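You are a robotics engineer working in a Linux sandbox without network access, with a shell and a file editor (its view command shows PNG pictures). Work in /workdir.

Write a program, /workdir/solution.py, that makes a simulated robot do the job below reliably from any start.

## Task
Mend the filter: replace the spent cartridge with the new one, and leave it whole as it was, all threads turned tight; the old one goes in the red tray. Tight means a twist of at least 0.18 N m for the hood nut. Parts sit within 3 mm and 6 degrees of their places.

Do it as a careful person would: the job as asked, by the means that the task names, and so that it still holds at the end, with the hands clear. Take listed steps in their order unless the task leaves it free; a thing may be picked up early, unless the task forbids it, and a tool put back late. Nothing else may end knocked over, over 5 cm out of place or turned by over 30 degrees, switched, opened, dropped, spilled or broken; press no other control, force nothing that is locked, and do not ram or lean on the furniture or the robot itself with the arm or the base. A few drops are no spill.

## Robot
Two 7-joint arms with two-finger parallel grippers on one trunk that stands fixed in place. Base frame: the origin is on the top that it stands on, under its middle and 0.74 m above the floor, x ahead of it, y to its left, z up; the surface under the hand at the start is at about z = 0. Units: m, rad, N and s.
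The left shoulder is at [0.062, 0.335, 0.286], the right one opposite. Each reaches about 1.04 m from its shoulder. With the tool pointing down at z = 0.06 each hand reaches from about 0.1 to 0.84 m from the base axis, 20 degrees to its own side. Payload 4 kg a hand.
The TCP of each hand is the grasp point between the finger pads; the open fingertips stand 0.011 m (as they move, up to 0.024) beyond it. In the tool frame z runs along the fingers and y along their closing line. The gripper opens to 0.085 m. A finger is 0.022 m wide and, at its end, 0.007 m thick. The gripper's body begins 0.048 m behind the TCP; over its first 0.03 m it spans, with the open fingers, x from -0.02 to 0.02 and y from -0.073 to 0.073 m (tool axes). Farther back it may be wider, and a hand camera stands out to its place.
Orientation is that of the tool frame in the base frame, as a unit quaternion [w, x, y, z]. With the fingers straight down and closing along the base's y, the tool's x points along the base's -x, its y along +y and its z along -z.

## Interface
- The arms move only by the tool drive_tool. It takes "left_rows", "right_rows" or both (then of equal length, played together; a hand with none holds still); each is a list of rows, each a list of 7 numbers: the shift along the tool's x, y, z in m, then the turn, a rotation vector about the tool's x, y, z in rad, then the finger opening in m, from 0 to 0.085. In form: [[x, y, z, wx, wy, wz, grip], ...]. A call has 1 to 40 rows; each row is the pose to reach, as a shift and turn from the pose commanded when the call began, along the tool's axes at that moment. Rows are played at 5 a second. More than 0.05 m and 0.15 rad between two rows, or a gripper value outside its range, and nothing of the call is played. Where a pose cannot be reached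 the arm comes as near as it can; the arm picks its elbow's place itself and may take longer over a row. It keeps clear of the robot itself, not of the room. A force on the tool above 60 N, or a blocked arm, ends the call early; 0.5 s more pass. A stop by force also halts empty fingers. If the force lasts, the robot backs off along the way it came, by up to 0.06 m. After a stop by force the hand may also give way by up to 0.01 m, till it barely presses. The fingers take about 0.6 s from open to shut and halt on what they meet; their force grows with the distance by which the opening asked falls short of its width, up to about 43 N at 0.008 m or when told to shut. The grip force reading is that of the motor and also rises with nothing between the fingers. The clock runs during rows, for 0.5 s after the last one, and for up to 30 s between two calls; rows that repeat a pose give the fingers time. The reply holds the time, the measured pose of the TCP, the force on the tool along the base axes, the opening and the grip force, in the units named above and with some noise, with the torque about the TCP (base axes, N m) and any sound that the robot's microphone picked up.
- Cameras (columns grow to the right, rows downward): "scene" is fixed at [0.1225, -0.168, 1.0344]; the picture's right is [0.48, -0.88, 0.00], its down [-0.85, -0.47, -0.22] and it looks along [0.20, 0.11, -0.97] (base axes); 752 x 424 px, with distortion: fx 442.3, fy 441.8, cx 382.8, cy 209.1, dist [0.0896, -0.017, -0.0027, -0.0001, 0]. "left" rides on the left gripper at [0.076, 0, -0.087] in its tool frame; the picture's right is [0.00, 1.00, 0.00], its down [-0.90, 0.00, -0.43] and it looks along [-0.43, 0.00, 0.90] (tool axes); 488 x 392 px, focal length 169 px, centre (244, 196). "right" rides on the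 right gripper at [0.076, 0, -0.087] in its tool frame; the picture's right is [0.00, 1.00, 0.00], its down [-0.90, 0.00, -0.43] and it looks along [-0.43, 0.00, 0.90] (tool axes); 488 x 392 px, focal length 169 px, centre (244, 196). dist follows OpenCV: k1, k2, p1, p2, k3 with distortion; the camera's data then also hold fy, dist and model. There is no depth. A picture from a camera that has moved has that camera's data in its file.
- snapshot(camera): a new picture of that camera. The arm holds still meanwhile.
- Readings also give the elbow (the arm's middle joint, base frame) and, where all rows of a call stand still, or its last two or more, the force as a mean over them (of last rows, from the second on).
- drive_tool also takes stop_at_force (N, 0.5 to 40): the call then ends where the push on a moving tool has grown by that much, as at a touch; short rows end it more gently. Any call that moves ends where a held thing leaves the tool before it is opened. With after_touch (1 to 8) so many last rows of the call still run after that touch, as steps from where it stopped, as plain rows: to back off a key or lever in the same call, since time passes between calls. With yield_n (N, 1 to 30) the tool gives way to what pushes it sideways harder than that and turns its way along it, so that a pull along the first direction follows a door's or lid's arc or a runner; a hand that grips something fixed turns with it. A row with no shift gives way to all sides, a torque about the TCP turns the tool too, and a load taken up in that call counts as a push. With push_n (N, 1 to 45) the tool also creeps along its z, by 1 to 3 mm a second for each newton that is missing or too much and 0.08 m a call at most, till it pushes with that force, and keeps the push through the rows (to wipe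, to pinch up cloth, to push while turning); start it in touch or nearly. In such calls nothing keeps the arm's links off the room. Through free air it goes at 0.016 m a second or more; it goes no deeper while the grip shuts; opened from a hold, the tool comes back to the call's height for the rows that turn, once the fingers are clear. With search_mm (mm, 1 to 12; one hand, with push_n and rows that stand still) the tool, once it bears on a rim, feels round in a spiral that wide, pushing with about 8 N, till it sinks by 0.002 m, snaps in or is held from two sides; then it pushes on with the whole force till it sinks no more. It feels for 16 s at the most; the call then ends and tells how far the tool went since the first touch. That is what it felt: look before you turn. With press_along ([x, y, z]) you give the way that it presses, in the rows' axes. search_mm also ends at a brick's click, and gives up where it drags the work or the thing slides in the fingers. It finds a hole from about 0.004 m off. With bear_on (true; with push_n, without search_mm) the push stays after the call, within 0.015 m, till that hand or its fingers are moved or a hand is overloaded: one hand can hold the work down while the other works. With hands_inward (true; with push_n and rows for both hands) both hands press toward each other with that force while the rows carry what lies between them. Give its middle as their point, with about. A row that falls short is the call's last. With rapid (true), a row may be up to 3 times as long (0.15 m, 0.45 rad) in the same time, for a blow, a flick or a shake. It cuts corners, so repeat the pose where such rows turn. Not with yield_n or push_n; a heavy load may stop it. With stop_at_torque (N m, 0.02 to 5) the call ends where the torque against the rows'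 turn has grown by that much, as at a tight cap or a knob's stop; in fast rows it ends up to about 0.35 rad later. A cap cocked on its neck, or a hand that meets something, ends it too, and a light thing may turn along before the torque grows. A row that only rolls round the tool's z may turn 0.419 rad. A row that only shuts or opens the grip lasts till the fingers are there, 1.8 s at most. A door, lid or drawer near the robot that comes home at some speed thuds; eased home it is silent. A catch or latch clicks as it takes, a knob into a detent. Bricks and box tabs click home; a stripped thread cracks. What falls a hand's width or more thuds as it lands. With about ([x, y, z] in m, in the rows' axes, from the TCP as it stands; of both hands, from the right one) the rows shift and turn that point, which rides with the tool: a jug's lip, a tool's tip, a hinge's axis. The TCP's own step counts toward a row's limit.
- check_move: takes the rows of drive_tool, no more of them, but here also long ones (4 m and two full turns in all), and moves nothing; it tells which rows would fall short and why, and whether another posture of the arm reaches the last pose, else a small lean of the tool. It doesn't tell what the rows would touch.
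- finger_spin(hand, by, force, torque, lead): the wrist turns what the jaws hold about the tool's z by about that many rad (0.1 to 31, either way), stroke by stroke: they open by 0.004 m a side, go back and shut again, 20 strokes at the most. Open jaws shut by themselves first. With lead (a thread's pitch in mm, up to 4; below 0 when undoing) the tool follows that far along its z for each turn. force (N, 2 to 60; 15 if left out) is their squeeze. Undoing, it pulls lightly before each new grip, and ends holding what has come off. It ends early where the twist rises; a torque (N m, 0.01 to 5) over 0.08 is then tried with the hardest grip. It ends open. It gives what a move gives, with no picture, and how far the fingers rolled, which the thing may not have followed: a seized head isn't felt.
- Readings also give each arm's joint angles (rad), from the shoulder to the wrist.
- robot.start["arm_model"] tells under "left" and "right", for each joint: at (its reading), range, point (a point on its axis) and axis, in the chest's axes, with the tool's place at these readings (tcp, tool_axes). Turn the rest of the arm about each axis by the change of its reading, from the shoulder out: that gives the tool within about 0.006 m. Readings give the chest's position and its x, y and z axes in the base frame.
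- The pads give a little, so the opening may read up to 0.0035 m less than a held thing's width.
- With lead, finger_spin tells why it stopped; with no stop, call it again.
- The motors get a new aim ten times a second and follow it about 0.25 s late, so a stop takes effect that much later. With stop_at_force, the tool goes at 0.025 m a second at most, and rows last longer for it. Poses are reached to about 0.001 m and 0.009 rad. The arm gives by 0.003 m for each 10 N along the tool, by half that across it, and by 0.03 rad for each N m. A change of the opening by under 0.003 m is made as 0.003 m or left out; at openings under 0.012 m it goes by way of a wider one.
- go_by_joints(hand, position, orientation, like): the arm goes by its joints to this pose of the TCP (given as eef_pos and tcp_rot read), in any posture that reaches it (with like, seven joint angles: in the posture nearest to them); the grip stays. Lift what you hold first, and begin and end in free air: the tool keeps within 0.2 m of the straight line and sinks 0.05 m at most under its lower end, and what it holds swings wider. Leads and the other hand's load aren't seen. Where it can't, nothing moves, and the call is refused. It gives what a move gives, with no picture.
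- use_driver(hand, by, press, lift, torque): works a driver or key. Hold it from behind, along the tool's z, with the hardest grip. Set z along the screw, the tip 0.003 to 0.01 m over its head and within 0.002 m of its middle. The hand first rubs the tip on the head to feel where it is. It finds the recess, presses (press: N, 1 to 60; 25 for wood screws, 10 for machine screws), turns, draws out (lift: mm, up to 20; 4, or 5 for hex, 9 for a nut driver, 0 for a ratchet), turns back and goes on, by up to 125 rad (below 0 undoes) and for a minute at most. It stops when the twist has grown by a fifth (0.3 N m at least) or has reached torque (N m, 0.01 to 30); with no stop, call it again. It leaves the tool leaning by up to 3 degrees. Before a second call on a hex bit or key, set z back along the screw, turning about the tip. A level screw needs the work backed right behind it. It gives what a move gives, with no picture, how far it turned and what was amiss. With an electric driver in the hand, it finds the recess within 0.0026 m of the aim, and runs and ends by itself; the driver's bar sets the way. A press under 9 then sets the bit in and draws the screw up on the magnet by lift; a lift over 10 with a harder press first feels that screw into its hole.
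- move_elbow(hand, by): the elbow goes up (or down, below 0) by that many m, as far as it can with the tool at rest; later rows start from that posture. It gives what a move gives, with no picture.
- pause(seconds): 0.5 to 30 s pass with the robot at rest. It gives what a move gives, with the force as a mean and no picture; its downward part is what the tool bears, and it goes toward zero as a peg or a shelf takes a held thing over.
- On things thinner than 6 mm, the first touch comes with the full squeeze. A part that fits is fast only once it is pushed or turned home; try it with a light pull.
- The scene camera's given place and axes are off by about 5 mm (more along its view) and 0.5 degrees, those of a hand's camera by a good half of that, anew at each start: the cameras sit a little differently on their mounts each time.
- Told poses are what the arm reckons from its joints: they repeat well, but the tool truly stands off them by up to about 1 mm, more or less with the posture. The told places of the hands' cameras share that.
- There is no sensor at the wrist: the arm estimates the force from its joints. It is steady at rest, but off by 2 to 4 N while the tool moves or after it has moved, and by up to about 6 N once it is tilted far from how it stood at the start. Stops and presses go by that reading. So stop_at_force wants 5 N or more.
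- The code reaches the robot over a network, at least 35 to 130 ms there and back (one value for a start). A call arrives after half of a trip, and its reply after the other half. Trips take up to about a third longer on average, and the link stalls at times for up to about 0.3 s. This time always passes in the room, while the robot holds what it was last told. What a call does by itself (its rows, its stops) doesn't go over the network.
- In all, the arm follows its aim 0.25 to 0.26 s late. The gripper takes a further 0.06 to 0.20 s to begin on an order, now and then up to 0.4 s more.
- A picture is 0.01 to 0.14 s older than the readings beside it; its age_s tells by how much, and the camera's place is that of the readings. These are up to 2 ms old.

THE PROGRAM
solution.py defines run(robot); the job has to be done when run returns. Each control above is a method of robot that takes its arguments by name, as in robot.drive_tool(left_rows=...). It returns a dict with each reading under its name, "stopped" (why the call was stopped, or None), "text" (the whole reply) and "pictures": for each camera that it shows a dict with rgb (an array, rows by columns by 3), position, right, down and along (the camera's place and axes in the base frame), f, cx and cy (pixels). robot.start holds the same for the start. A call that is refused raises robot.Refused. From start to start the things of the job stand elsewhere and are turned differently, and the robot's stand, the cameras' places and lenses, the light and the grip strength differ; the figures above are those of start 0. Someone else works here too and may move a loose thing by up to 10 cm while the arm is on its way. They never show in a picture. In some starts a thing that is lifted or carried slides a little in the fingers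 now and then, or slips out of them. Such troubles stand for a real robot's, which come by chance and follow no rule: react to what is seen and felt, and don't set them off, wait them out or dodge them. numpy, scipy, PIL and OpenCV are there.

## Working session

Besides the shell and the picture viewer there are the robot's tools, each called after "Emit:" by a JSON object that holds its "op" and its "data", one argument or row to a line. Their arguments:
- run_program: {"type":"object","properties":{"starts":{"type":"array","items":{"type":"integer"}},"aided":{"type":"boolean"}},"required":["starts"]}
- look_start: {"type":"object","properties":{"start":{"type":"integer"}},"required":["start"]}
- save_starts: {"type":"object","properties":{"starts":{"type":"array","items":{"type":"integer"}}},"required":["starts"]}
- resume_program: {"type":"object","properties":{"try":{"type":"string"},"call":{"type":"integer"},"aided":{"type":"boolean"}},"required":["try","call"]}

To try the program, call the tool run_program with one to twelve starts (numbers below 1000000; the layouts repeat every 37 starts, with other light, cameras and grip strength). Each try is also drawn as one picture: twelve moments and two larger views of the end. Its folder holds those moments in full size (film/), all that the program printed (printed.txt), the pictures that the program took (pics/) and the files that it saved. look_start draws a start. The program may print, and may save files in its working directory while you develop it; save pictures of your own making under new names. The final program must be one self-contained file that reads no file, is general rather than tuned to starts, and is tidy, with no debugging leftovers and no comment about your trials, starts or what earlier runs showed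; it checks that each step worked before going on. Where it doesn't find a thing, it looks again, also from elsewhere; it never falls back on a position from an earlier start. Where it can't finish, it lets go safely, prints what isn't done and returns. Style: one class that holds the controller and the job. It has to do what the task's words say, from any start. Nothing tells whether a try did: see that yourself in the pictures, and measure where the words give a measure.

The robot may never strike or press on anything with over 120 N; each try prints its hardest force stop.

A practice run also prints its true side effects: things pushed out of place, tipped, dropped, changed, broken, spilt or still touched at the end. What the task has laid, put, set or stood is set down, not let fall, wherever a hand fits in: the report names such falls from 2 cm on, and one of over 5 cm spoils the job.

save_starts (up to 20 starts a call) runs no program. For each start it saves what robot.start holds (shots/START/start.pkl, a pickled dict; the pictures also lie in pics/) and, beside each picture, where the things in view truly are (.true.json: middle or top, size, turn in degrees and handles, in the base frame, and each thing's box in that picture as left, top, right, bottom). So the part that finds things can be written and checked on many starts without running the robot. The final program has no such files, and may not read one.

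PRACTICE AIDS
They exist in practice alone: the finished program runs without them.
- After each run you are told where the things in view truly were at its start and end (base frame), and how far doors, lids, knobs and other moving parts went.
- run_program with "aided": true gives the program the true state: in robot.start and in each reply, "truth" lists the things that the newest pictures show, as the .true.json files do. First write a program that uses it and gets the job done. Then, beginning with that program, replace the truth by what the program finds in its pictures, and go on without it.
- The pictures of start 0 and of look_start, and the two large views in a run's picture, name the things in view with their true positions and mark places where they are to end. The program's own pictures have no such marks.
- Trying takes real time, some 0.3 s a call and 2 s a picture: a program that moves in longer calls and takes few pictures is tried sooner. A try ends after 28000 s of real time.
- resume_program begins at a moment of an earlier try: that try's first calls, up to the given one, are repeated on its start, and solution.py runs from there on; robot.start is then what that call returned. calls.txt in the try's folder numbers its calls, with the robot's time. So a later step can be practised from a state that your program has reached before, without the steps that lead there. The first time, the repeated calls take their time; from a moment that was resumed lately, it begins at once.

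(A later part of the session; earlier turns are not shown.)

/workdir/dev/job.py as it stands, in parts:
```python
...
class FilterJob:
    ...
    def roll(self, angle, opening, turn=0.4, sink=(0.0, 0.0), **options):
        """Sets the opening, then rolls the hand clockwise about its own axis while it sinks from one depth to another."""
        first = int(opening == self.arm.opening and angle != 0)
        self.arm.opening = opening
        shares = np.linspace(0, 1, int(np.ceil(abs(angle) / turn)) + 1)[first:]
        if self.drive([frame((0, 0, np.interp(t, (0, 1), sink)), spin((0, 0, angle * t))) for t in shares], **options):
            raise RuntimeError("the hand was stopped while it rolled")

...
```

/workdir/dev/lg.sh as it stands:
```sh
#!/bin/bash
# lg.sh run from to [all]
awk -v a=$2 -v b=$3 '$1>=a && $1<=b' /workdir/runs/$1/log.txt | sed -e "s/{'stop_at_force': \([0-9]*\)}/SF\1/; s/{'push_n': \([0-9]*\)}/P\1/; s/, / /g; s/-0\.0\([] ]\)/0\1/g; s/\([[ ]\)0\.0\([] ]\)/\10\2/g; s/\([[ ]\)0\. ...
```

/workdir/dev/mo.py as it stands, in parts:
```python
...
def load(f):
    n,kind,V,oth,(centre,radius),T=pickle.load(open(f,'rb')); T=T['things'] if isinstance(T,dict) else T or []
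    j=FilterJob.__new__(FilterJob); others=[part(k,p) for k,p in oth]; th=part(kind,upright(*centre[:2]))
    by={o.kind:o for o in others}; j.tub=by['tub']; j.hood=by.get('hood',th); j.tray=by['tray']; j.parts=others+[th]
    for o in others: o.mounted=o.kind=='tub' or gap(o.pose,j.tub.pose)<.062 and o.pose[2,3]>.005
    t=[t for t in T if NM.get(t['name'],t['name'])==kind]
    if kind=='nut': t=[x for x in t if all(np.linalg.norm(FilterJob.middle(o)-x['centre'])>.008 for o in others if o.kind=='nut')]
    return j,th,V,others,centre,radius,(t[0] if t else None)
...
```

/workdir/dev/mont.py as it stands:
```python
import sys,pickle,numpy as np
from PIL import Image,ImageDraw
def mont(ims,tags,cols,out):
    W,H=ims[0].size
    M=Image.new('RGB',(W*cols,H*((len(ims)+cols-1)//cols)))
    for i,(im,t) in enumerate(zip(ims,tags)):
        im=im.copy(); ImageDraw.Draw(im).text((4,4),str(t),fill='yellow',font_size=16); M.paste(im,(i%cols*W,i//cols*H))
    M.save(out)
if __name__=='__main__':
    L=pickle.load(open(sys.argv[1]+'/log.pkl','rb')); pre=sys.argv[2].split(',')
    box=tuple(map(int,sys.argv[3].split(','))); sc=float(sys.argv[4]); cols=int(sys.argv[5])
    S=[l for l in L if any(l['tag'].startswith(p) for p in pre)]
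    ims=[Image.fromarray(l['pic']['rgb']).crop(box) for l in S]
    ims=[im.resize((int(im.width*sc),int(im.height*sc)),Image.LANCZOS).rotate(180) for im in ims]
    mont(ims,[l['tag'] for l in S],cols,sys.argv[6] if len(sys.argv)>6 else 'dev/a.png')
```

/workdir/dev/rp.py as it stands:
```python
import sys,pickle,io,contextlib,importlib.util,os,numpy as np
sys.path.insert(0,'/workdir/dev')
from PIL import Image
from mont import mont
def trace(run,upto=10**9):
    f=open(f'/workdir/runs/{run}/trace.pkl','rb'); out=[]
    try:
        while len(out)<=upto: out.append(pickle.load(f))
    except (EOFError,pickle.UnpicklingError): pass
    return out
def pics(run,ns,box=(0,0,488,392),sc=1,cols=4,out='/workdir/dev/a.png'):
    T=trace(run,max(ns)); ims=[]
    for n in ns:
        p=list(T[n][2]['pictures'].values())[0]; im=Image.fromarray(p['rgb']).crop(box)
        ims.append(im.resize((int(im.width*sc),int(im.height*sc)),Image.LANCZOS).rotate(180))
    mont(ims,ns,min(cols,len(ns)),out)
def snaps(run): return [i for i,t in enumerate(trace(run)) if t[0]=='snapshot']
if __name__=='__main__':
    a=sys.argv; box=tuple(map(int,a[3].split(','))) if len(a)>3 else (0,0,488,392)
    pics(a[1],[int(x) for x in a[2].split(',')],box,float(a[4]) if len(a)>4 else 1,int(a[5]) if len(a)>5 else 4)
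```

```bash
cd /workdir; cat > dev/ja.py <<'E'
import sys; sys.path.insert(0,'/workdir/dev')
from rp import *
from scipy.spatial.transform import Rotation as R
run,a,b=sys.argv[1],int(sys.argv[2]),int(sys.argv[3]); st=int(sys.argv[4]) if len(sys.argv)>4 else 1
T=trace(run,b); k=0
for n in range(a,min(b+1,len(T))):
    nm,kw,r=T[n]
    if nm in('snapshot','start','check_move') or isinstance(r,str): continue
    h='left' if 'left_rows' in kw or kw.get('hand')=='left' else 'right'
    q=R.from_quat(np.roll(r[h+'_tcp_rot'],-1)).as_matrix(); k+=1
    if k%st==0: print(n,nm[:5],h[0],np.round(r[h+'_eef_pos'],3),'z',np.round(q[:,2],2),np.round(r[h+'_joint angles'],2),'el',np.round(r[h+'_elbow'],2),'OUT' if 'out of reach' in r['text'] else '')
E
python dev/ja.py 021_start14 60 135; python - <<'E'
import pickle,numpy as np
s=pickle.load(open('/workdir/shots/0/start.pkl','rb'))
np.set_printoptions(precision=4,suppress=True)
for h in('left','right'):
    for k,v in s['arm_model'][h].items(): print(h,k,np.array(v).tolist())
print(s.keys())
E
```

```text
61 drive l [0.64  0.386 0.108] z [-0.  0. -1.] [-0.57  1.13 -1.17  1.23  1.01  1.38  1.76] el [0.37 0.54 0.47] 
62 drive l [0.639 0.386 0.109] z [ 0. -0. -1.] [-0.57  1.12 -1.17  1.24  1.01  1.38  1.75] el [0.37 0.54 0.47] 
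63 drive l [0.639 0.386 0.108] z [ 0. -0. -1.] [ 0.39  1.02  1.07  1.29 -0.89  1.32 -1.77] el [0.4 0.2 0.5] 
64 drive l [0.64  0.386 0.12 ] z [ 0. -0. -1.] [ 0.39  1.    1.08  1.28 -0.87  1.34 -1.78] el [0.4  0.2  0.51] 
66 drive l [0.64  0.386 0.164] z [ 0. -0. -1.] [ 0.38  0.95  1.1   1.22 -0.82  1.42 -1.82] el [0.38 0.21 0.52] 
67 drive l [0.671 0.234 0.164] z [ 0.7   0.14 -0.7 ] [ 0.77  0.66  0.63  1.95 -0.51 -0.08 -0.01] el [0.25 0.15 0.62] 
68 drive l [0.672 0.234 0.164] z [ 0.7   0.14 -0.7 ] [ 0.77  0.66  0.63  1.95 -0.51 -0.08 -0.01] el [0.25 0.15 0.62] 
69 drive l [0.672 0.234 0.164] z [ 0.7   0.14 -0.7 ] [ 0.77  0.66  0.63  1.95 -0.51 -0.08 -0.01] el [0.25 0.15 0.62] 
70 drive l [0.68  0.277 0.165] z [ 0.  0. -1.] [-0.22  1.   -0.84  0.96 -2.45 -1.42  0.48] el [0.4  0.42 0.52] 
72 drive l [0.743 0.268 0.166] z [-0.  0. -1.] [-0.09  1.2  -1.04  0.49 -2.2  -1.66  2.17] el [0.45 0.37 0.44] 
74 drive l [0.718 0.249 0.165] z [ 0.  0. -1.] [-0.17  1.32 -1.64  0.7  -1.68 -1.8   3.06] el [0.46 0.41 0.4 ] OUT
75 drive l [0.716 0.249 0.165] z [ 0.  0. -1.] [-0.15  1.4  -1.88  0.71 -1.45 -1.9   3.05] el [0.47 0.41 0.37] OUT
76 drive l [0.716 0.25  0.165] z [ 0.  0. -1.] [-0.15  1.4  -1.87  0.71 -1.45 -1.9   3.06] el [0.47 0.41 0.37] OUT
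77 drive l [0.715 0.251 0.164] z [ 0.  0. -1.] [-0.16  1.4  -1.88  0.72 -1.46 -1.9   3.06] el [0.47 0.41 0.36] OUT
78 drive l [0.715 0.25  0.164] z [ 0.  0. -1.] [-0.16  1.4  -1.87  0.72 -1.46 -1.9   3.06] el [0.47 0.41 0.36] 
79 drive l [0.715 0.251 0.164] z [ 0.  0. -1.] [-0.16  1.39 -1.84  0.72 -1.49 -1.89  3.05] el [0.46 0.41 0.37] 
80 drive l [0.743 0.268 0.166] z [ 0.  0. -1.] [-0.1   1.34 -1.7   0.49 -1.56 -1.84  2.1 ] el [0.46 0.38 0.39] 
82 drive l [0.68  0.277 0.166] z [ 0. -0. -1.] [-0.32  1.31 -1.67  0.96 -1.73 -1.8   0.26] el [0.44 0.47 0.4 ] 
84 drive l [0.622 0.32  0.166] z [ 0. -0. -1.] [-0.52  1.28 -1.68  1.26 -1.82 -1.75  0.09] el [0.4  0.54 0.41] 
86 drive l [0.686 0.315 0.164] z [-0.01 -0.   -1.  ] [-0.36  1.32 -1.67  0.92 -1.72 -1.8   1.84] el [0.44 0.49 0.4 ] 
88 drive l [0.681 0.263 0.164] z [ 0. -0. -1.] [-0.26  1.43 -1.94  0.95 -1.47 -1.95  3.06] el [0.46 0.45 0.35] OUT
89 drive l [0.681 0.263 0.164] z [ 0. -0. -1.] [-0.26  1.43 -1.94  0.95 -1.47 -1.95  3.06] el [0.46 0.45 0.35] OUT
90 drive l [0.681 0.263 0.164] z [ 0. -0. -1.] [-0.26  1.43 -1.94  0.95 -1.47 -1.95  3.06] el [0.46 0.45 0.35] OUT
91 drive l [0.681 0.263 0.164] z [ 0. -0. -1.] [-0.26  1.43 -1.94  0.95 -1.47 -1.95  3.06] el [0.46 0.45 0.35] OUT
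92 drive l [0.681 0.263 0.164] z [ 0. -0. -1.] [-0.26  1.43 -1.94  0.95 -1.47 -1.95  3.06] el [0.46 0.45 0.35] 
93 drive l [0.681 0.263 0.164] z [ 0. -0. -1.] [-0.26  1.43 -1.94  0.95 -1.47 -1.95  3.06] el [0.46 0.45 0.35] 
94 drive l [0.68  0.265 0.163] z [ 0. -0. -1.] [-0.26  1.43 -1.94  0.96 -1.48 -1.95  3.05] el [0.46 0.45 0.35] OUT
95 drive l [0.68  0.266 0.163] z [ 0. -0. -1.] [-0.27  1.43 -1.94  0.96 -1.48 -1.95  3.05] el [0.46 0.45 0.35] OUT
96 drive l [0.679 0.266 0.163] z [ 0. -0. -1.] [-0.27  1.43 -1.94  0.97 -1.48 -1.95  3.05] el [0.46 0.45 0.35] OUT
97 drive l [0.678 0.268 0.162] z [-0.   -0.01 -1.  ] [-0.28  1.44 -1.94  0.97 -1.48 -1.95  3.06] el [0.46 0.46 0.35] OUT
98 drive l [0.678 0.268 0.162] z [-0.   -0.01 -1.  ] [-0.28  1.44 -1.94  0.97 -1.48 -1.95  3.06] el [0.46 0.46 0.35] 
99 drive l [0.677 0.269 0.162] z [-0.   -0.01 -1.  ] [-0.28  1.44 -1.94  0.98 -1.48 -1.95  3.06] el [0.46 0.46 0.35] OUT
100 drive l [0.677 0.271 0.161] z [-0.   -0.01 -1.  ] [-0.28  1.44 -1.94  0.98 -1.48 -1.95  3.06] el [0.46 0.46 0.35] OUT
101 drive l [0.676 0.272 0.16 ] z [-0.   -0.01 -1.  ] [-0.29  1.44 -1.94  0.99 -1.48 -1.95  3.06] el [0.46 0.46 0.35] OUT
102 drive l [0.675 0.273 0.159] z [-0.   -0.01 -1.  ] [-0.29  1.44 -1.94  0.99 -1.49 -1.95  3.05] el [0.46 0.46 0.35] OUT
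103 drive l [0.675 0.272 0.159] z [-0.   -0.01 -1.  ] [-0.29  1.44 -1.94  0.99 -1.49 -1.95  3.05] el [0.46 0.46 0.35] 
104 drive l [0.673 0.274 0.158] z [-0.   -0.01 -1.  ] [-0.3   1.44 -1.94  1.   -1.49 -1.95  3.05] el [0.45 0.47 0.35] OUT
105 drive l [0.673 0.275 0.158] z [-0.   -0.01 -1.  ] [-0.3   1.45 -1.97  1.01 -1.47 -1.96  3.05] el [0.46 0.47 0.34] OUT
106 drive l [0.672 0.276 0.157] z [-0.01 -0.02 -1.  ] [-0.3   1.46 -1.97  1.01 -1.47 -1.96  3.06] el [0.45 0.47 0.34] OUT
107 drive l [0.671 0.278 0.157] z [-0.01 -0.02 -1.  ] [-0.31  1.46 -1.97  1.02 -1.48 -1.96  3.06] el [0.45 0.47 0.34] OUT
108 drive l [0.671 0.278 0.157] z [-0.01 -0.02 -1.  ] [-0.31  1.46 -1.97  1.02 -1.48 -1.96  3.06] el [0.45 0.47 0.34] 
109 drive l [0.67  0.279 0.156] z [-0.01 -0.02 -1.  ] [-0.31  1.46 -1.97  1.02 -1.48 -1.96  3.06] el [0.45 0.47 0.34] OUT
110 drive l [0.669 0.281 0.155] z [-0.01 -0.02 -1.  ] [-0.32  1.46 -1.97  1.03 -1.48 -1.96  3.05] el [0.45 0.47 0.34] OUT
111 drive l [0.668 0.281 0.155] z [-0.01 -0.02 -1.  ] [-0.32  1.46 -1.97  1.03 -1.48 -1.96  3.05] el [0.45 0.48 0.34] OUT
112 drive l [0.668 0.281 0.154] z [-0.01 -0.02 -1.  ] [-0.32  1.46 -1.97  1.03 -1.48 -1.96  3.05] el [0.45 0.48 0.34] OUT
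113 drive l [0.611 0.336 0.141] z [-0.01 -0.   -1.  ] [-0.57  1.31 -1.66  1.33 -1.81 -1.71  1.31] el [0.4  0.56 0.4 ] 
115 drive l [0.61  0.336 0.107] z [-0.01 -0.   -1.  ] [-0.58  1.36 -1.63  1.37 -1.77 -1.67  1.29] el [0.4  0.56 0.38] 
117 drive l [0.61  0.336 0.072] z [-0.  0. -1.] [-0.58  1.4  -1.59  1.4  -1.73 -1.62  1.27] el [0.4  0.57 0.36] 
119 drive l [0.61  0.336 0.072] z [-0.  0. -1.] [-0.58  1.41 -1.6   1.4  -1.73 -1.62  1.27] el [0.4  0.57 0.36] 
120 drive l [0.61  0.336 0.072] z [-0.  0. -1.] [-0.58  1.41 -1.59  1.4  -1.73 -1.62  1.27] el [0.4  0.57 0.36] 
122 drive l [0.61  0.336 0.14 ] z [-0.  0. -1.] [-0.56  1.31 -1.65  1.34 -1.81 -1.71  1.3 ] el [0.39 0.56 0.4 ] 
123 drive l [0.543 0.389 0.141] z [-0.61 -0.34 -0.71] [-0.35  1.22 -0.42  0.65 -3.06 -2.04  2.78] el [0.43 0.47 0.43] 
124 drive l [0.543 0.389 0.141] z [-0.62 -0.35 -0.71] [-0.35  1.22 -0.42  0.64 -3.06 -2.05  2.78] el [0.43 0.47 0.43] 
125 drive l [0.542 0.39  0.142] z [-0.62 -0.35 -0.71] [-0.35  1.22 -0.42  0.64 -3.06 -2.05  2.78] el [0.43 0.47 0.43] 
126 drive l [0.542 0.39  0.142] z [-0.62 -0.35 -0.71] [-0.35  1.22 -0.42  0.64 -3.06 -2.05  2.78] el [0.43 0.47 0.43] OUT
127 drive l [0.542 0.39  0.144] z [-0.62 -0.35 -0.71] [-0.35  1.22 -0.42  0.64 -3.06 -2.05  2.78] el [0.43 0.47 0.43] OUT
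128 drive l [0.542 0.39  0.145] z [-0.62 -0.35 -0.71] [-0.35  1.22 -0.42  0.64 -3.06 -2.05  2.78] el [0.43 0.47 0.43] OUT
129 drive l [0.541 0.39  0.148] z [-0.62 -0.35 -0.71] [-0.36  1.21 -0.43  0.64 -3.06 -2.06  2.78] el [0.43 0.47 0.44] OUT
130 drive l [0.541 0.39  0.147] z [-0.62 -0.35 -0.71] [-0.36  1.21 -0.43  0.64 -3.06 -2.06  2.78] el [0.43 0.47 0.44] 
131 drive l [0.541 0.39  0.147] z [-0.62 -0.35 -0.71] [-0.36  1.21 -0.43  0.64 -3.06 -2.06  2.78] el [0.43 0.47 0.44] 
132 drive l [0.54  0.39  0.152] z [-0.61 -0.35 -0.71] [-0.36  1.2  -0.43  0.66 -3.06 -2.05  2.78] el [0.42 0.47 0.44] OUT
133 drive l [0.54  0.39  0.152] z [-0.61 -0.35 -0.71] [-0.36  1.2  -0.43  0.66 -3.06 -2.05  2.78] el [0.42 0.47 0.44] OUT
134 drive l [0.54  0.39  0.154] z [-0.61 -0.35 -0.71] [-0.36  1.19 -0.43  0.66 -3.06 -2.05  2.78] el [0.42 0.47 0.44] OUT
135 drive l [0.54  0.39  0.154] z [-0.61 -0.35 -0.71] [-0.36  1.2  -0.43  0.66 -3.06 -2.05  2.78] el [0.42 0.47 0.44] OUT
left at [0.40369, 0.6819, -0.38432, 0.84509, 0.24051, 1.64846, 2.45358]
left range [[-3.05433, 3.05433], [-2.19911, 2.19911], [-3.05433, 3.05433], [0.03491, 2.53073], [-3.05433, 3.05433], [-2.04204, 2.04204], [-3.05433, 3.05433]]
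left point [[0.06, 0.33, -0.1283], [0.0621, 0.3349, 0.0], [0.1865, 0.2887, 0.1634], [0.3044, 0.232, 0.3282], [0.4608, 0.0952, 0.3461], [0.5422, 0.0279, 0.3544], [0.5423, 0.0278, 0.1869]]
left axis [[0.0, 0.0, -1.0], [0.3928, 0.9196, 0.0], [0.5796, -0.2475, 0.7764], [0.6319, 0.7382, -0.2363], [0.7696, -0.6337, 0.0783], [0.6356, 0.7721, 0.0012], [0.0013, 0.0004, -1.0]]
left slides [False, False, False, False, False, False, False]
left tcp [0.5425, 0.0279, 0.0449]
left tool_axes [[-1.0, 0.0007, -0.0013], [0.0007, 1.0, 0.0004], [0.0013, 0.0004, -1.0]]
right at [0.49742, 0.31817, 1.0568, 1.46346, -0.27594, 1.52036, -2.58867]
right range [[-3.05433, 3.05433], [-2.19911, 2.19911], [-3.05433, 3.05433], [0.03491, 2.53073], [-3.05433, 3.05433], [-2.04204, 2.04204], [-3.05433, 3.05433]]
right point [[0.06, -0.33, -0.1283], [0.0626, -0.3347, 0.0], [0.1235, -0.3089, 0.1999], [0.1844, -0.2723, 0.3979], [0.3649, -0.3761, 0.3855], [0.4551, -0.4313, 0.3801], [0.455, -0.4312, 0.2127]]
right axis [[0.0, 0.0, 1.0], [-0.4771, 0.8789, 0.0], [-0.275, -0.1493, -0.9498], [0.4922, 0.8267, -0.2724], [-0.8506, 0.5233, 0.0512], [0.524, 0.8517, -0.0003], [0.0008, -0.0002, 1.0]]
right slides [False, False, False, False, False, False, False]
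right tcp [0.4549, -0.4311, 0.0706]
right tool_axes [[-1.0, -0.0014, 0.0008], [-0.0014, 1.0, 0.0002], [-0.0008, 0.0002, -1.0]]
dict_keys(['stopped', 'text', 'time', 'left_eef_pos', 'left_tcp_rot', 'left_ft_force', 'left_wrist_torque', 'left_width', 'left_grasp_force', 'left_joint angles', 'left_elbow', 'right_eef_pos', 'right_tcp_rot', 'right_ft_force', 'right_wrist_torque', 'right_width', 'right_grasp_force', 'right_joint angles', 'right_elbow', 'chest position', 'chest axes', 'pictures', 'arm_model'])
```

```bash
cd /workdir; W=260 dev/lg.sh 021_start6 108 116 all; python dev/ja.py 021_start6 108 116; W=260 dev/lg.sh 021_start10 89 94 all; python dev/ja.py 021_start10 89 94; W=260 dev/lg.sh 021_start4 106 114 all; python dev/ja.py 021_start4 106 114
```

```text
108 234.8 LOCATE True 4 [.82 .81 .81] nut [289.2 -200.9 11.0] -149.6 tilt80.9 f0.97 ERR [-.8 .1 0] yaw 9.0 tilt 81 @397/45
109 244.8 . r 7 [-.0841 -.1802 -.0002 -.001 -.0017 .7001 .085] -> [.2372 -.5617 .3597] w .0853 g .1 F [-1.4 .2 1.0] T .31 j7 2.414 @404/45
110 250.2 . l 24 [-.0266 .0148 .0247 .7703 .2634 -2.3806 .0378] -> [.2764 -.1784 .1402] w .0383 g 0 F [.5 -.9 .2] T -.01 j7 .227 @409/45
111 251.1 . l 2 [-.0166 .0001 -.0119 .0005 .0015 .0008 .0378] -> [.2663 -.1613 .1404] w .0383 g .1 F [.7 -1.2 .3] T -.01 j7 .223 @410/45
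112 255.3 . l 18 [-.0482 0 .0664 .0009 .0006 .0001 .0378] SF10 -> [.2662 -.1609 .0586] w .0383 g 0 F [-.7 -2.5 .8] T .11 j7 .199 @413/45
113 255.3 gauge nut [289.8 -201.3 11.2] -149.6 tilt80.3 f0.89 ERR [-.2 -.3 .2] yaw 9.0 tilt 81 @414/45
114 256.6 . l 9 [.0004 0 .0352 .0001 -.0093 .0016 .0378] SF10 -> [.2669 -.1623 .056] w .0383 g .1 F [-.2 -1.8 -.1] T -.04 j7 .201 STOP 3: the force on the tool changed by as much as was asked; the commanded pose now lies on the row's line as far along as the t
115 257.6 . l 8 [.0007 0 .0324 .002 -.0013 .002 .0378] SF10 -> [.2672 -.1631 .0562] w .0383 g 0 F [.1 -2.5 .7] T .01 j7 .202 STOP 2: the force on the tool changed by as much as was asked; the commanded pose now lies on the row's line as far along as the tool g
115 257.6 TROUBLE the fingers met something on their way to the nut ['stand_up' 'pick' 'grasp' 'reach_for'] @417/45
116 258.9 . l 4 [0 0 -.035 0 0 0 .0378] -> [.2563 -.145 .0844] w .0383 g .1 F [-.4 -1.7 -.8] T .07 j7 .213 @419/45
109 drive r [ 0.237 -0.562  0.36 ] z [-0.  0. -1.] [-1.52 -0.04 -0.56  1.72 -0.02  1.46  2.41] el [ 0.05 -0.31  0.71] 
110 drive l [ 0.276 -0.178  0.14 ] z [ 0.29 -0.5  -0.81] [ 1.37  0.5   0.19  2.07 -0.41 -0.04  0.23] el [0.11 0.13 0.65] 
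111 drive l [ 0.266 -0.161  0.14 ] z [ 0.29 -0.51 -0.81] [ 1.37  0.47  0.18  2.13 -0.41 -0.08  0.22] el [0.1  0.14 0.66] 
112 drive l [ 0.266 -0.161  0.059] z [ 0.29 -0.5  -0.81] [ 1.22  0.69 -0.03  2.17 -0.37 -0.36  0.2 ] el [0.16 0.08 0.61] 
114 drive l [ 0.267 -0.162  0.056] z [ 0.29 -0.5  -0.82] [ 1.21  0.69 -0.03  2.16 -0.37 -0.35  0.2 ] el [0.16 0.08 0.61] 
115 drive l [ 0.267 -0.163  0.056] z [ 0.29 -0.5  -0.81] [ 1.22  0.69 -0.02  2.16 -0.37 -0.35  0.2 ] el [0.16 0.08 0.61] 
116 drive l [ 0.256 -0.145  0.084] z [ 0.29 -0.5  -0.81] [ 1.25  0.6   0.    2.22 -0.4  -0.32  0.21] el [0.14 0.11 0.63] 
89 207.1 LOCATE True 4 [.6 .59 .6 ] nut [649.6 460.0 10.6] 26.1 tilt80.0 f0.53 ERR [.6 -1.0 -.4] yaw 4.0 tilt 81 @377/42
90 218.6 . l 10 [-.0676 -.0131 .025 -.1631 .5953 .5206 .0378] -> [.6602 .4378 .1402] w .0375 g .1 F [-.5 .1 -1.0] T .09 j7 -1.555 @384/42
91 219.7 . l 2 [-.0165 0 -.0117 .0001 .0001 -.0003 .0378] -> [.6689 .4196 .14] w .0375 g .1 F [-.4 -1.2 -.2] T .02 j7 -1.618 @386/42
92 223.2 . l 18 [-.047 0 .067 .0003 .0008 .0001 .0378] SF10 -> [.6699 .42 .0837] w .0373 g .1 F [.4 .5 1.0] T .05 j7 -1.644 STOP 15: the force on the tool changed by as much as was asked; the commanded pose now lies on the row's line as far along as the tool g
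93 224.6 . l 7 [-.0147 -.0009 .0207 .001 .0025 .0003 .0378] SF10 -> [.6695 .4199 .0837] w .0373 g 0 F [.9 1.1 .8] T .12 j7 -1.644 STOP 3: the force on the tool changed by as much as was asked; the commanded pose now lies on the row's line as far along as the t
93 224.6 TROUBLE the fingers met something on their way to the nut ['stand_up' 'pick' 'grasp' 'reach_for'] @391/42
94 226.0 . l 4 [0 0 -.035 0 0 0 .0378] -> [.6775 .4018 .1124] w .0375 g 0 F [-1.2 -.7 1.1] T .04 j7 -1.698 @392/42
90 drive l [0.66  0.438 0.14 ] z [-0.25  0.51 -0.82] [ 0.42  1.42  1.67  0.75 -0.92  1.78 -1.56] el [0.45 0.17 0.34] 
91 drive l [0.669 0.42  0.14 ] z [-0.25  0.51 -0.82] [ 0.41  1.41  1.66  0.67 -0.92  1.82 -1.62] el [0.45 0.18 0.35] 
92 drive l [0.67  0.42  0.084] z [-0.25  0.51 -0.82] [ 0.42  1.49  1.63  0.71 -0.96  1.74 -1.64] el [0.45 0.17 0.31] 
93 drive l [0.67  0.42  0.084] z [-0.25  0.51 -0.82] [ 0.42  1.49  1.62  0.72 -0.95  1.74 -1.64] el [0.45 0.17 0.31] 
94 drive l [0.678 0.402 0.112] z [-0.25  0.51 -0.82] [ 0.4   1.44  1.62  0.61 -0.93  1.82 -1.7 ] el [0.45 0.18 0.33] 
106 233.4 LOCATE True 4 [.68 .69 .67] new c [448.8 4.6 32.4] 137.4 tilt170.2 f0.94 ERR [-1.2 .6 -.6] yaw 137.0 tilt 171 @335/65
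107 246.3 . l 24 [-.0393 .0228 .025 .7622 .5241 -2.2745 .069] -> [.4341 .0192 .1406] w .0692 g 0 F [-.8 -.7 1.2] T .04 j7 .667 @344/65
108 247.2 . l 2 [-.0166 -.004 -.0157 -.0003 -.0002 -.0009 .069] -> [.4194 .0378 .1406] w .0692 g 0 F [-.7 .1 -1.1] T -.01 j7 .641 @346/65
109 250.1 . l 13 [-.037 -.009 .0432 .0016 .0007 .0005 .069] SF10 -> [.4208 .0377 .0969] w .0692 g 0 F [.1 .2 -.3] T -.07 j7 .642 STOP 11: the force on the tool changed by as much as was asked; the commanded pose now lies on the row's line as far along as the t
110 251.4 . l 4 [-.0095 -.0016 .0101 .0045 .004 .0063 .069] SF10 -> [.4191 .0381 .0834] w .0692 g .1 F [1.3 2.3 1.9] T .01 j7 .642 @350/65
111 251.4 gauge new c [449.9 2.8 32.3] 136.9 tilt170.3 f0.93 ERR [-.1 -1.2 .3] yaw 137.0 tilt 171 @351/65
112 253.5 . l 9 [.0004 .0005 .0366 -.0065 .0011 .0057 .069] SF10 -> [.4279 .0258 .0672] w .0692 g .5 F [-2.6 .5 .5] T .08 j7 .651 STOP 7: the force on the tool changed by as much as was asked; the commanded pose now lies on the row's line as far along as the t
113 254.7 . l 5 [.0003 -.0006 .015 .0003 -.0019 .001 .069] SF10 -> [.4282 .0257 .0669] w .0696 g .4 F [-3.3 1.4 1.0] T -.11 j7 .648 STOP 3: the force on the tool changed by as much as was asked; the commanded pose now lies on the row's line as far along as the
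113 254.7 TROUBLE the fingers met something on their way to the new cartridge ['toss' 'pick' 'grasp' 'reach_for'] @356/65
114 256.1 . l 4 [0 0 -.035 0 0 0 .069] -> [.4139 .0441 .0927] w .0692 g .1 F [0 .9 -.7] T -.09 j7 .621 @357/65
107 drive l [0.434 0.019 0.141] z [ 0.41 -0.52 -0.75] [-0.06  0.6  -0.82  2.33 -0.46 -0.36  0.67] el [0.29 0.35 0.64] 
108 drive l [0.419 0.038 0.141] z [ 0.4  -0.53 -0.75] [-0.14  0.59 -0.86  2.39 -0.42 -0.39  0.64] el [0.29 0.37 0.64] 
109 drive l [0.421 0.038 0.097] z [ 0.4  -0.52 -0.75] [-0.08  0.76 -0.81  2.42 -0.34 -0.56  0.64] el [0.34 0.36 0.6 ] 
110 drive l [0.419 0.038 0.083] z [ 0.41 -0.52 -0.75] [-0.05  0.81 -0.79  2.44 -0.32 -0.65  0.64] el [0.36 0.35 0.58] 
112 drive l [0.428 0.026 0.067] z [ 0.41 -0.53 -0.74] [-0.02  0.87 -0.76  2.4  -0.3  -0.66  0.65] el [0.38 0.34 0.56] 
113 drive l [0.428 0.026 0.067] z [ 0.41 -0.53 -0.74] [-0.02  0.87 -0.76  2.39 -0.3  -0.66  0.65] el [0.38 0.34 0.56] 
114 drive l [0.414 0.044 0.093] z [ 0.41 -0.52 -0.75] [-0.08  0.77 -0.8   2.45 -0.3  -0.62  0.62] el [0.35 0.36 0.59] 
```

```bash
cd /workdir; for s in 16 20 24 29 35; do echo "=== $s"; grep -E "STEP|TROUBLE|LOCATE|GRIP|RESULT" runs/021_start$s/log.txt | sed -e 's/@.*//' | cut -c1-170 | awk '/arm doesn.t get/{c++; if(c>2) exit} {print}' | head -40; done
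```

```text
=== 16
0 0.0 STEP survey 
9 30.1 STEP toss nut 
69 163.5 STEP stand nut 
78 179.6   LOCATE True 4 [0.59 0.59 0.59] nut [424.2, -110.0, 11.5] 43.9 tilt82.5 f0.96 ERR [0.2, 1.0, 0.5] yaw 66.0 tilt 81 
86 200.1   LOCATE True 4 [0.76 0.76 0.76] nut [424.0, -110.6, 11.4] 44.6 tilt81.2 f0.88 ERR [-0.0, 0.4, 0.4] yaw 66.0 tilt 81 
93 222.5   GRIP nut 90 slant 9 swing 0.10 cost 5.6 
112 257.0   LOCATE True 4 [0.81 0.81 0.81] nut [364.4, -183.8, 11.4] 30.5 tilt81.7 f0.90 ERR [0.4, 0.2, 0.4] yaw 52.0 tilt 81 
119 278.1   GRIP nut 90 slant 9 swing 0.02 cost 5.5 
138 312.4   LOCATE True 4 [0.81 0.81 0.81] nut [364.8, -183.8, 11.3] 29.9 tilt81.2 f0.90 ERR [-0.2, 0.2, 0.3] yaw 51.0 tilt 81 
145 335.0   GRIP nut 90 slant 9 swing 0.00 cost 5.5 
164 370.8   LOCATE True 4 [0.81 0.81 0.81] nut [364.6, -184.5, 11.6] 29.9 tilt81.7 f0.90 ERR [0.6, 0.5, 0.6] yaw 51.0 tilt 81 
171 392.6   GRIP nut 90 slant 8 swing 0.01 cost 5.5 
190 427.3   LOCATE True 4 [0.81 0.81 0.81] nut [364.4, -184.2, 11.0] 29.9 tilt81.0 f0.88 ERR [0.4, -0.2, 0.0] yaw 51.0 tilt 81 
197 449.7   GRIP nut 90 slant 10 swing -0.00 cost 5.5 
216 483.8   LOCATE True 4 [0.81 0.81 0.81] nut [364.6, -183.8, 11.3] 30.0 tilt81.8 f0.87 ERR [0.6, 0.2, 0.3] yaw 52.0 tilt 81 
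223 506.1   GRIP nut 90 slant 8 swing 0.01 cost 5.5 
242 540.4   LOCATE True 4 [0.81 0.81 0.81] nut [364.6, -184.0, 11.3] 30.1 tilt81.0 f0.89 ERR [0.6, 0.0, 0.3] yaw 51.0 tilt 81 
249 563.3   GRIP nut 90 slant 9 swing 0.01 cost 5.5 
252 567.8 TROUBLE the nut doesn't come to stand upright ['stand_up'] 
269 598.5   LOCATE True 4 [0.8 0.8 0.8] nut [364.8, -184.0, 11.6] 29.8 tilt80.7 f0.87 ERR [-0.2, -0.0, 0.6] yaw 51.0 tilt 81 
276 621.2   GRIP nut 90 slant 10 swing 0.00 cost 5.5 
295 656.3   LOCATE True 4 [0.81 0.81 0.81] nut [364.2, -183.5, 11.5] 29.9 tilt81.6 f0.89 ERR [0.2, 0.5, 0.5] yaw 51.0 tilt 81 
302 680.3   GRIP nut 90 slant 9 swing 0.01 cost 5.5 
321 714.7   LOCATE True 4 [0.8 0.8 0.8] nut [364.5, -183.8, 11.6] 29.6 tilt81.2 f0.87 ERR [0.5, 0.2, 0.6] yaw 51.0 tilt 81 
328 736.8   GRIP nut 90 slant 9 swing 0.00 cost 5.5 
347 771.1   LOCATE True 4 [0.81 0.81 0.81] nut [364.7, -183.5, 11.0] 29.8 tilt81.1 f0.90 ERR [0.7, 0.5, 0.0] yaw 51.0 tilt 81 
354 792.9   GRIP nut 90 slant 9 swing -0.00 cost 5.5 
373 827.4   LOCATE True 4 [0.81 0.81 0.81] nut [365.2, -183.9, 11.0] 30.2 tilt81.2 f0.85 ERR [0.2, 0.1, 0.0] yaw 51.0 tilt 81 
380 849.9   GRIP nut 90 slant 9 swing 0.01 cost 5.5 
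399 883.9   LOCATE True 4 [0.81 0.8  0.81] nut [364.5, -184.1, 11.3] 31.7 tilt81.4 f0.85 ERR [0.5, -0.1, 0.3] yaw 53.0 tilt 81 
406 905.8   GRIP nut 90 slant 9 swing 0.02 cost 5.5 
425 941.1   LOCATE True 4 [0.81 0.81 0.81] nut [364.8, -184.6, 11.4] 29.8 tilt80.9 f0.92 ERR [0.8, 0.4, 0.4] yaw 51.0 tilt 81 
432 964.3   GRIP nut 90 slant 9 swing 0.00 cost 5.5 
435 969.0 TROUBLE the nut doesn't come to stand upright ['stand_up'] 
452 1000.2   LOCATE True 4 [0.81 0.81 0.81] nut [364.6, -183.7, 11.4] 29.5 tilt81.0 f0.87 ERR [0.6, 0.3, 0.4] yaw 51.0 tilt 81 
459 1022.1   GRIP nut 90 slant 9 swing 0.00 cost 5.5 
478 1056.5   LOCATE True 4 [0.81 0.8  0.81] nut [364.7, -182.9, 11.3] 29.9 tilt81.1 f0.85 ERR [0.7, 0.1, 0.3] yaw 51.0 tilt 81 
485 1077.8   GRIP nut 90 slant 9 swing -0.00 cost 5.5 
504 1112.5   LOCATE True 4 [0.8 0.8 0.8] nut [364.9, -184.6, 11.3] 31.2 tilt81.3 f0.86 ERR [-0.1, 0.4, 0.3] yaw 52.0 tilt 81 
511 1135.5   GRIP nut 90 slant 9 swing 0.01 cost 5.5 
=== 20
0 0.0 STEP survey 
11 36.5 STEP toss nut 
71 166.8 STEP stand nut 
80 182.8   LOCATE True 4 [0.63 0.63 0.62] nut [492.8, 42.4, 11.6] -89.1 tilt80.3 f0.78 ERR [-0.2, -0.6, 0.6] yaw 87.0 tilt 81 
88 202.7   LOCATE True 4 [0.66 0.66 0.66] nut [493.1, 42.5, 11.6] -89.2 tilt79.9 f0.79 ERR [0.1, -0.5, 0.6] yaw 87.0 tilt 81 
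93 223.8 TROUBLE the fingers met something on their way to the nut ['stand_up', 'pick', 'grasp', 'reach_for'] 
105 245.5   LOCATE True 4 [0.67 0.67 0.67] nut [493.0, 42.7, 11.3] -89.5 tilt80.5 f0.82 ERR [-0.0, -0.3, 0.3] yaw 87.0 tilt 81 
112 263.1   GRIP nut 90 slant 9 swing -2.52 cost 9.8 
131 299.5   LOCATE True 4 [0.8 0.8 0.8] nut [378.3, 246.6, 11.6] 60.1 tilt79.9 f0.89 ERR [-0.7, -0.4, 0.6] yaw -124.0 tilt 81 
138 322.3   GRIP nut 45 slant 36 swing -0.24 cost 3.0 
149 343.5 RESULT True nut [395.1, -98.6, 20.5] 29.9 tilt0.0 f0.92 ERR [-0.9, -0.6, -0.5] yaw -173.0 tilt 0 
149 343.5 STEP aside 
213 476.8 STEP toss hood 
225 496.6 STEP toss hood 
235 513.4   LOCATE True 4 [0.93 0.93 0.93] hood [299.8, -3.3, 21.3] -38.0 tilt0.6 f0.69 ERR [-0.2, -0.3, 1.3] yaw -38.0 tilt 0 
241 534.8   GRIP hood 0 slant 1 swing 0.29 cost 3.9 
246 543.2 STEP stand hood 
256 559.8   LOCATE True 4 [0.95 0.96 0.93] hood [258.6, 158.4, 25.0] 146.1 tilt8.4 f0.55 ERR [-0.4, -0.6, 1.0] yaw -34.0 tilt 8 
264 578.9   LOCATE True 4 [0.96 0.96 0.93] hood [258.6, 158.6, 25.4] 146.1 tilt8.7 f0.63 ERR [-0.4, -0.4, 1.4] yaw -34.0 tilt 8 
271 597.4   GRIP hood 0 slant 8 swing 0.13 cost 0.1 
281 615.1 RESULT True hood [416.8, 242.4, 20.0] 179.8 tilt0.0 f0.84 ERR [-1.2, -0.6, -0.0] yaw 0.0 tilt 0 
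281 615.1 STEP toss 
293 631.8 STEP discard 
305 649.0 TROUBLE the arm doesn't get to where it should ['discard', 'locate', 'travel', 'move'] 
313 658.4   LOCATE True 3 [0.93 0.93 0.92] spent [421.7, -15.6, 23.6] -148.2 tilt91.0 f0.88 ERR [1.7, 1.4, -1.4] yaw 45.0 tilt 90 
323 675.8 TROUBLE the arm doesn't get to where it should ['discard', 'locate', 'travel', 'move'] 
331 685.2   LOCATE True 3 [0.95 0.95 0.94] spent [421.0, -15.1, 23.3] -148.1 tilt91.8 f0.50 ERR [1.0, 1.9, -1.7] yaw 45.0 tilt 90 
334 698.3 TROUBLE the spent cartridge isn't seen where it should be ['discard', 'pick', 'grasp', 'reach_for', 'gauge', 'gauge'] 
334 698.3 STEP toss hood 
342 711.6   GRIP hood 45 slant 44 swing -1.39 cost 0.0 
347 721.0 STEP stand hood 
=== 24
0 0.0 STEP survey 
11 35.5 STEP toss new cartridge 
17 48.4   GRIP new cartridge 0 slant 0 swing 0.06 cost 0.1 
22 57.8 STEP stand new cartridge 
30 72.6   LOCATE True 3 [0.84 0.84 0.81] new c [480.4, -0.9, 31.0] 18.1 tilt80.4 f0.25 ERR [1.4, -0.9, 2.0] yaw 18.0 tilt 82 
37 88.9   GRIP new cartridge 90 slant 10 swing -2.44 cost 9.2 
56 125.3   LOCATE True 4 [0.96 0.96 0.94] new c [228.7, 87.7, 25.5] 123.3 tilt87.5 f0.51 ERR [1.7, -1.3, 0.5] yaw 135.0 tilt 90 
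63 148.7   GRIP new cartridge 45 slant 45 swing -0.08 cost 2.8 
74 170.4 RESULT True new c [362.9, -226.3, 28.0] 119.9 tilt0.0 f1.00 ERR [1.9, -1.3, 0.0] yaw 120.0 tilt 0 
74 170.4 STEP toss new cartridge 
82 181.1   GRIP new cartridge 45 slant 45 swing 0.02 cost -1.4 
87 192.1 STEP toss new cartridge 
96 206.1   LOCATE True 4 [0.49 0.5  0.49] new c [454.7, 44.2, 29.8] 28.3 tilt4.9 f0.17 ERR [-11.3, -7.8, 1.8] yaw 28.0 tilt 0 
103 226.4   GRIP new cartridge 0 slant 1 swing 1.12 cost 1.1 
108 237.1 STEP stand new cartridge 
117 252.3   LOCATE False 4 [0.94 0.94 0.93] new c [343.1, 49.8, 28.0] -88.7 tilt0.0 f0.25 ERR [19.1, 59.8, 1.0] yaw 90.0 tilt 90 
125 272.9   LOCATE False 4 [0.93 0.92 0.92] new c [343.1, 49.8, 28.0] -88.7 tilt0.0 f0.28 ERR [19.1, 59.8, 1.0] yaw 90.0 tilt 90 
133 295.5   LOCATE False 4 [0.71 0.71 0.69] new c [343.1, 49.8, 28.0] -88.7 tilt0.0 f0.37 ERR [19.1, 59.8, 1.0] yaw 90.0 tilt 90 
141 315.6   LOCATE True 4 [0.93 0.93 0.93] new c [326.5, -9.3, 25.8] 177.7 tilt91.4 f0.51 ERR [2.5, 0.7, -1.2] yaw 90.0 tilt 90 
149 336.5   LOCATE True 4 [0.93 0.93 0.9 ] new c [326.5, -8.9, 25.5] -1.7 tilt87.4 f0.54 ERR [2.5, 1.1, -1.5] yaw 90.0 tilt 90 
156 354.3   GRIP new cartridge 90 slant 1 swing 0.91 cost 6.4 
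175 388.5   LOCATE True 4 [0.96 0.94 0.94] new c [232.3, 89.2, 25.4] -65.7 tilt87.7 f0.47 ERR [3.3, -0.8, -1.6] yaw 30.0 tilt 90 
182 411.4   GRIP new cartridge 45 slant 45 swing -0.10 cost 2.8 
193 433.0 RESULT True new c [367.8, -224.7, 28.0] -59.8 tilt0.0 f0.99 ERR [4.8, -1.7, 0.0] yaw 30.0 tilt 0 
193 433.0 STEP toss nut 
252 560.9 STEP stand nut 
257 565.3 TROUBLE the arm doesn't get to where it should ['stand_up', 'locate', 'travel', 'move'] 
266 578.7   LOCATE True 3 [0.78 0.78 0.78] nut [407.9, -19.7, 72.6] -47.4 tilt1.8 f0.63 ERR [1.9, 0.3, 0.6] yaw 134.0 tilt 0 
276 598.2 TROUBLE the arm doesn't get to where it should ['stand_up', 'locate', 'travel', 'move'] 
284 608.0   LOCATE True 3 [0.77 0.77 0.76] nut [410.9, -19.4, 72.5] -85.9 tilt15.1 f0.46 ERR [4.9, 0.6, 0.5] yaw 134.0 tilt 0 
292 628.5   GRIP nut 0 slant 15 swing 0.87 cost 2.6 
297 634.8 TROUBLE the nut isn't seen in the fingers ['stand_up', 'park', 'set_down', 'gauge', 'gauge'] 
297 634.8 RESULT False nut [286.1, 10.9, 133.4] -149.8 tilt0.3 f0.28 ERR [0.1, 1.9, -1.6] yaw 52.0 tilt 19 
300 638.1 STEP toss nut 
=== 29
0 0.0 STEP survey 
9 32.1 STEP toss nut 
68 160.3 STEP stand nut 
79 177.2 TROUBLE the arm doesn't get to where it should ['stand_up', 'locate', 'travel', 'move'] 
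87 187.0   LOCATE False 3 [0.8  0.8  0.79] nut [503.6, 517.6, 20.5] -60.0 tilt0.0 f0.34 ERR [104.6, 77.6, -0.5] yaw 133.0 tilt 180 
95 203.9 TROUBLE the arm doesn't get to where it should ['stand_up', 'locate', 'travel', 'move'] 
103 214.1   LOCATE False 3 [0.78 0.78 0.78] nut [503.6, 517.6, 20.5] -60.0 tilt0.0 f0.32 ERR [104.6, 77.6, -0.5] yaw 133.0 tilt 180 
=== 35
0 0.0 STEP survey 
11 35.8 STEP toss nut 
71 165.7 STEP stand nut 
80 181.0   LOCATE True 4 [0.69 0.69 0.69] nut [302.6, 10.5, 10.6] 177.9 tilt80.6 f0.80 ERR [0.6, 0.5, -0.4] yaw 19.0 tilt 81 
88 200.7   LOCATE True 4 [0.72 0.72 0.72] nut [302.2, 10.5, 10.6] 177.9 tilt80.1 f0.86 ERR [0.2, 0.5, -0.4] yaw 19.0 tilt 81 
95 222.9 TROUBLE the fingers met something on their way to the nut ['stand_up', 'pick', 'grasp', 'reach_for'] 
107 242.3   LOCATE True 4 [0.73 0.73 0.73] nut [302.3, 10.3, 11.0] 178.0 tilt80.1 f0.85 ERR [0.3, 0.3, -0.0] yaw 19.0 tilt 81 
114 265.7 TROUBLE the fingers met something on their way to the nut ['stand_up', 'pick', 'grasp', 'reach_for'] 
125 283.1   LOCATE True 4 [0.73 0.73 0.73] nut [302.4, 10.3, 10.6] 177.9 tilt79.9 f0.84 ERR [0.4, 0.3, -0.4] yaw 19.0 tilt 81 
133 307.3   GRIP nut 45 slant 43 swing -0.28 cost 13.3 
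135 312.9 TROUBLE the nut isn't seen where it should be ['stand_up', 'pick', 'grasp', 'gauge', 'gauge'] 
135 312.9 RESULT False nut [298.4, 8.9, 12.2] -179.1 tilt78.5 f0.25 ERR [10.4, 4.9, 0.2] yaw -16.0 tilt 91 
139 319.3 STEP aside 
176 391.8 TROUBLE the hood isn't seen where it should be ['put_aside', 'pick', 'unscrew', 'regrip', 'gauge', 'gauge'] 
211 456.8 STEP toss hood 
223 472.3 STEP toss hood 
233 488.6   LOCATE True 4 [0.75 0.76 0.75] hood [122.4, -186.9, 29.4] 79.9 tilt111.8 f0.82 ERR [0.4, 0.1, -0.6] yaw -100.0 tilt 111 
238 507.9   LOCATE True 2 [0.96 0.96 0.96] hood [121.7, -186.2, 29.5] -100.1 tilt111.6 f0.73 ERR [-0.3, 0.8, -0.5] yaw -100.0 tilt 111 
246 526.2   GRIP hood 135 slant 24 swing 1.27 cost 1.2 
251 536.1 STEP stand hood 
261 551.6   LOCATE True 4 [0.95 0.94 0.94] hood [251.3, 139.4, 20.9] 137.6 tilt0.2 f0.69 ERR [-0.7, 0.4, 0.9] yaw 137.0 tilt 0 
269 571.3   LOCATE True 4 [0.95 0.95 0.95] hood [251.8, 139.6, 20.8] -42.6 tilt0.5 f0.74 ERR [-0.2, 0.6, 0.8] yaw 137.0 tilt 0 
269 571.3 RESULT True hood [251.9, 139.7, 20.0] -42.6 tilt0.0 f0.74 ERR [-0.1, 0.7, 0.0] yaw 137.0 tilt 0 
269 571.3 STEP toss 
281 594.7 STEP discard 
291 610.9   LOCATE True 4 [0.96 0.96 0.95] spent [107.2, 182.2, 23.1] 6.6 tilt88.4 f0.93 ERR [-2.8, 1.2, -1.9] yaw -13.0 tilt 90 
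298 630.4   LOCATE True 3 [0.96 0.96 0.95] spent [107.4, 182.5, 23.2] -173.4 tilt90.3 f0.50 ERR [-2.6, 1.5, -1.8] yaw -13.0 tilt 90 
318 673.8   GRIP spent cartridge 45 slant 46 swing 0.21 cost 2.2 
335 699.6 TROUBLE the arm doesn't get to where it should ['discard', 'set_down', 'release', 'move'] 
339 703.0 TROUBLE the arm doesn't get to where it should ['draw_back', 'release', 'move'] 
350 719.8   LOCATE True 4 [0.87 0.87 0.87] spent [377.9, 89.2, 30.5] 98.9 tilt0.7 f0.66 ERR [-4.1, -0.8, -1.5] yaw 99.0 tilt 180 
356 737.8   GRIP spent cartridge 0 slant 3 swing -0.78 cost 0.8 
368 754.2 STEP toss hood 
```

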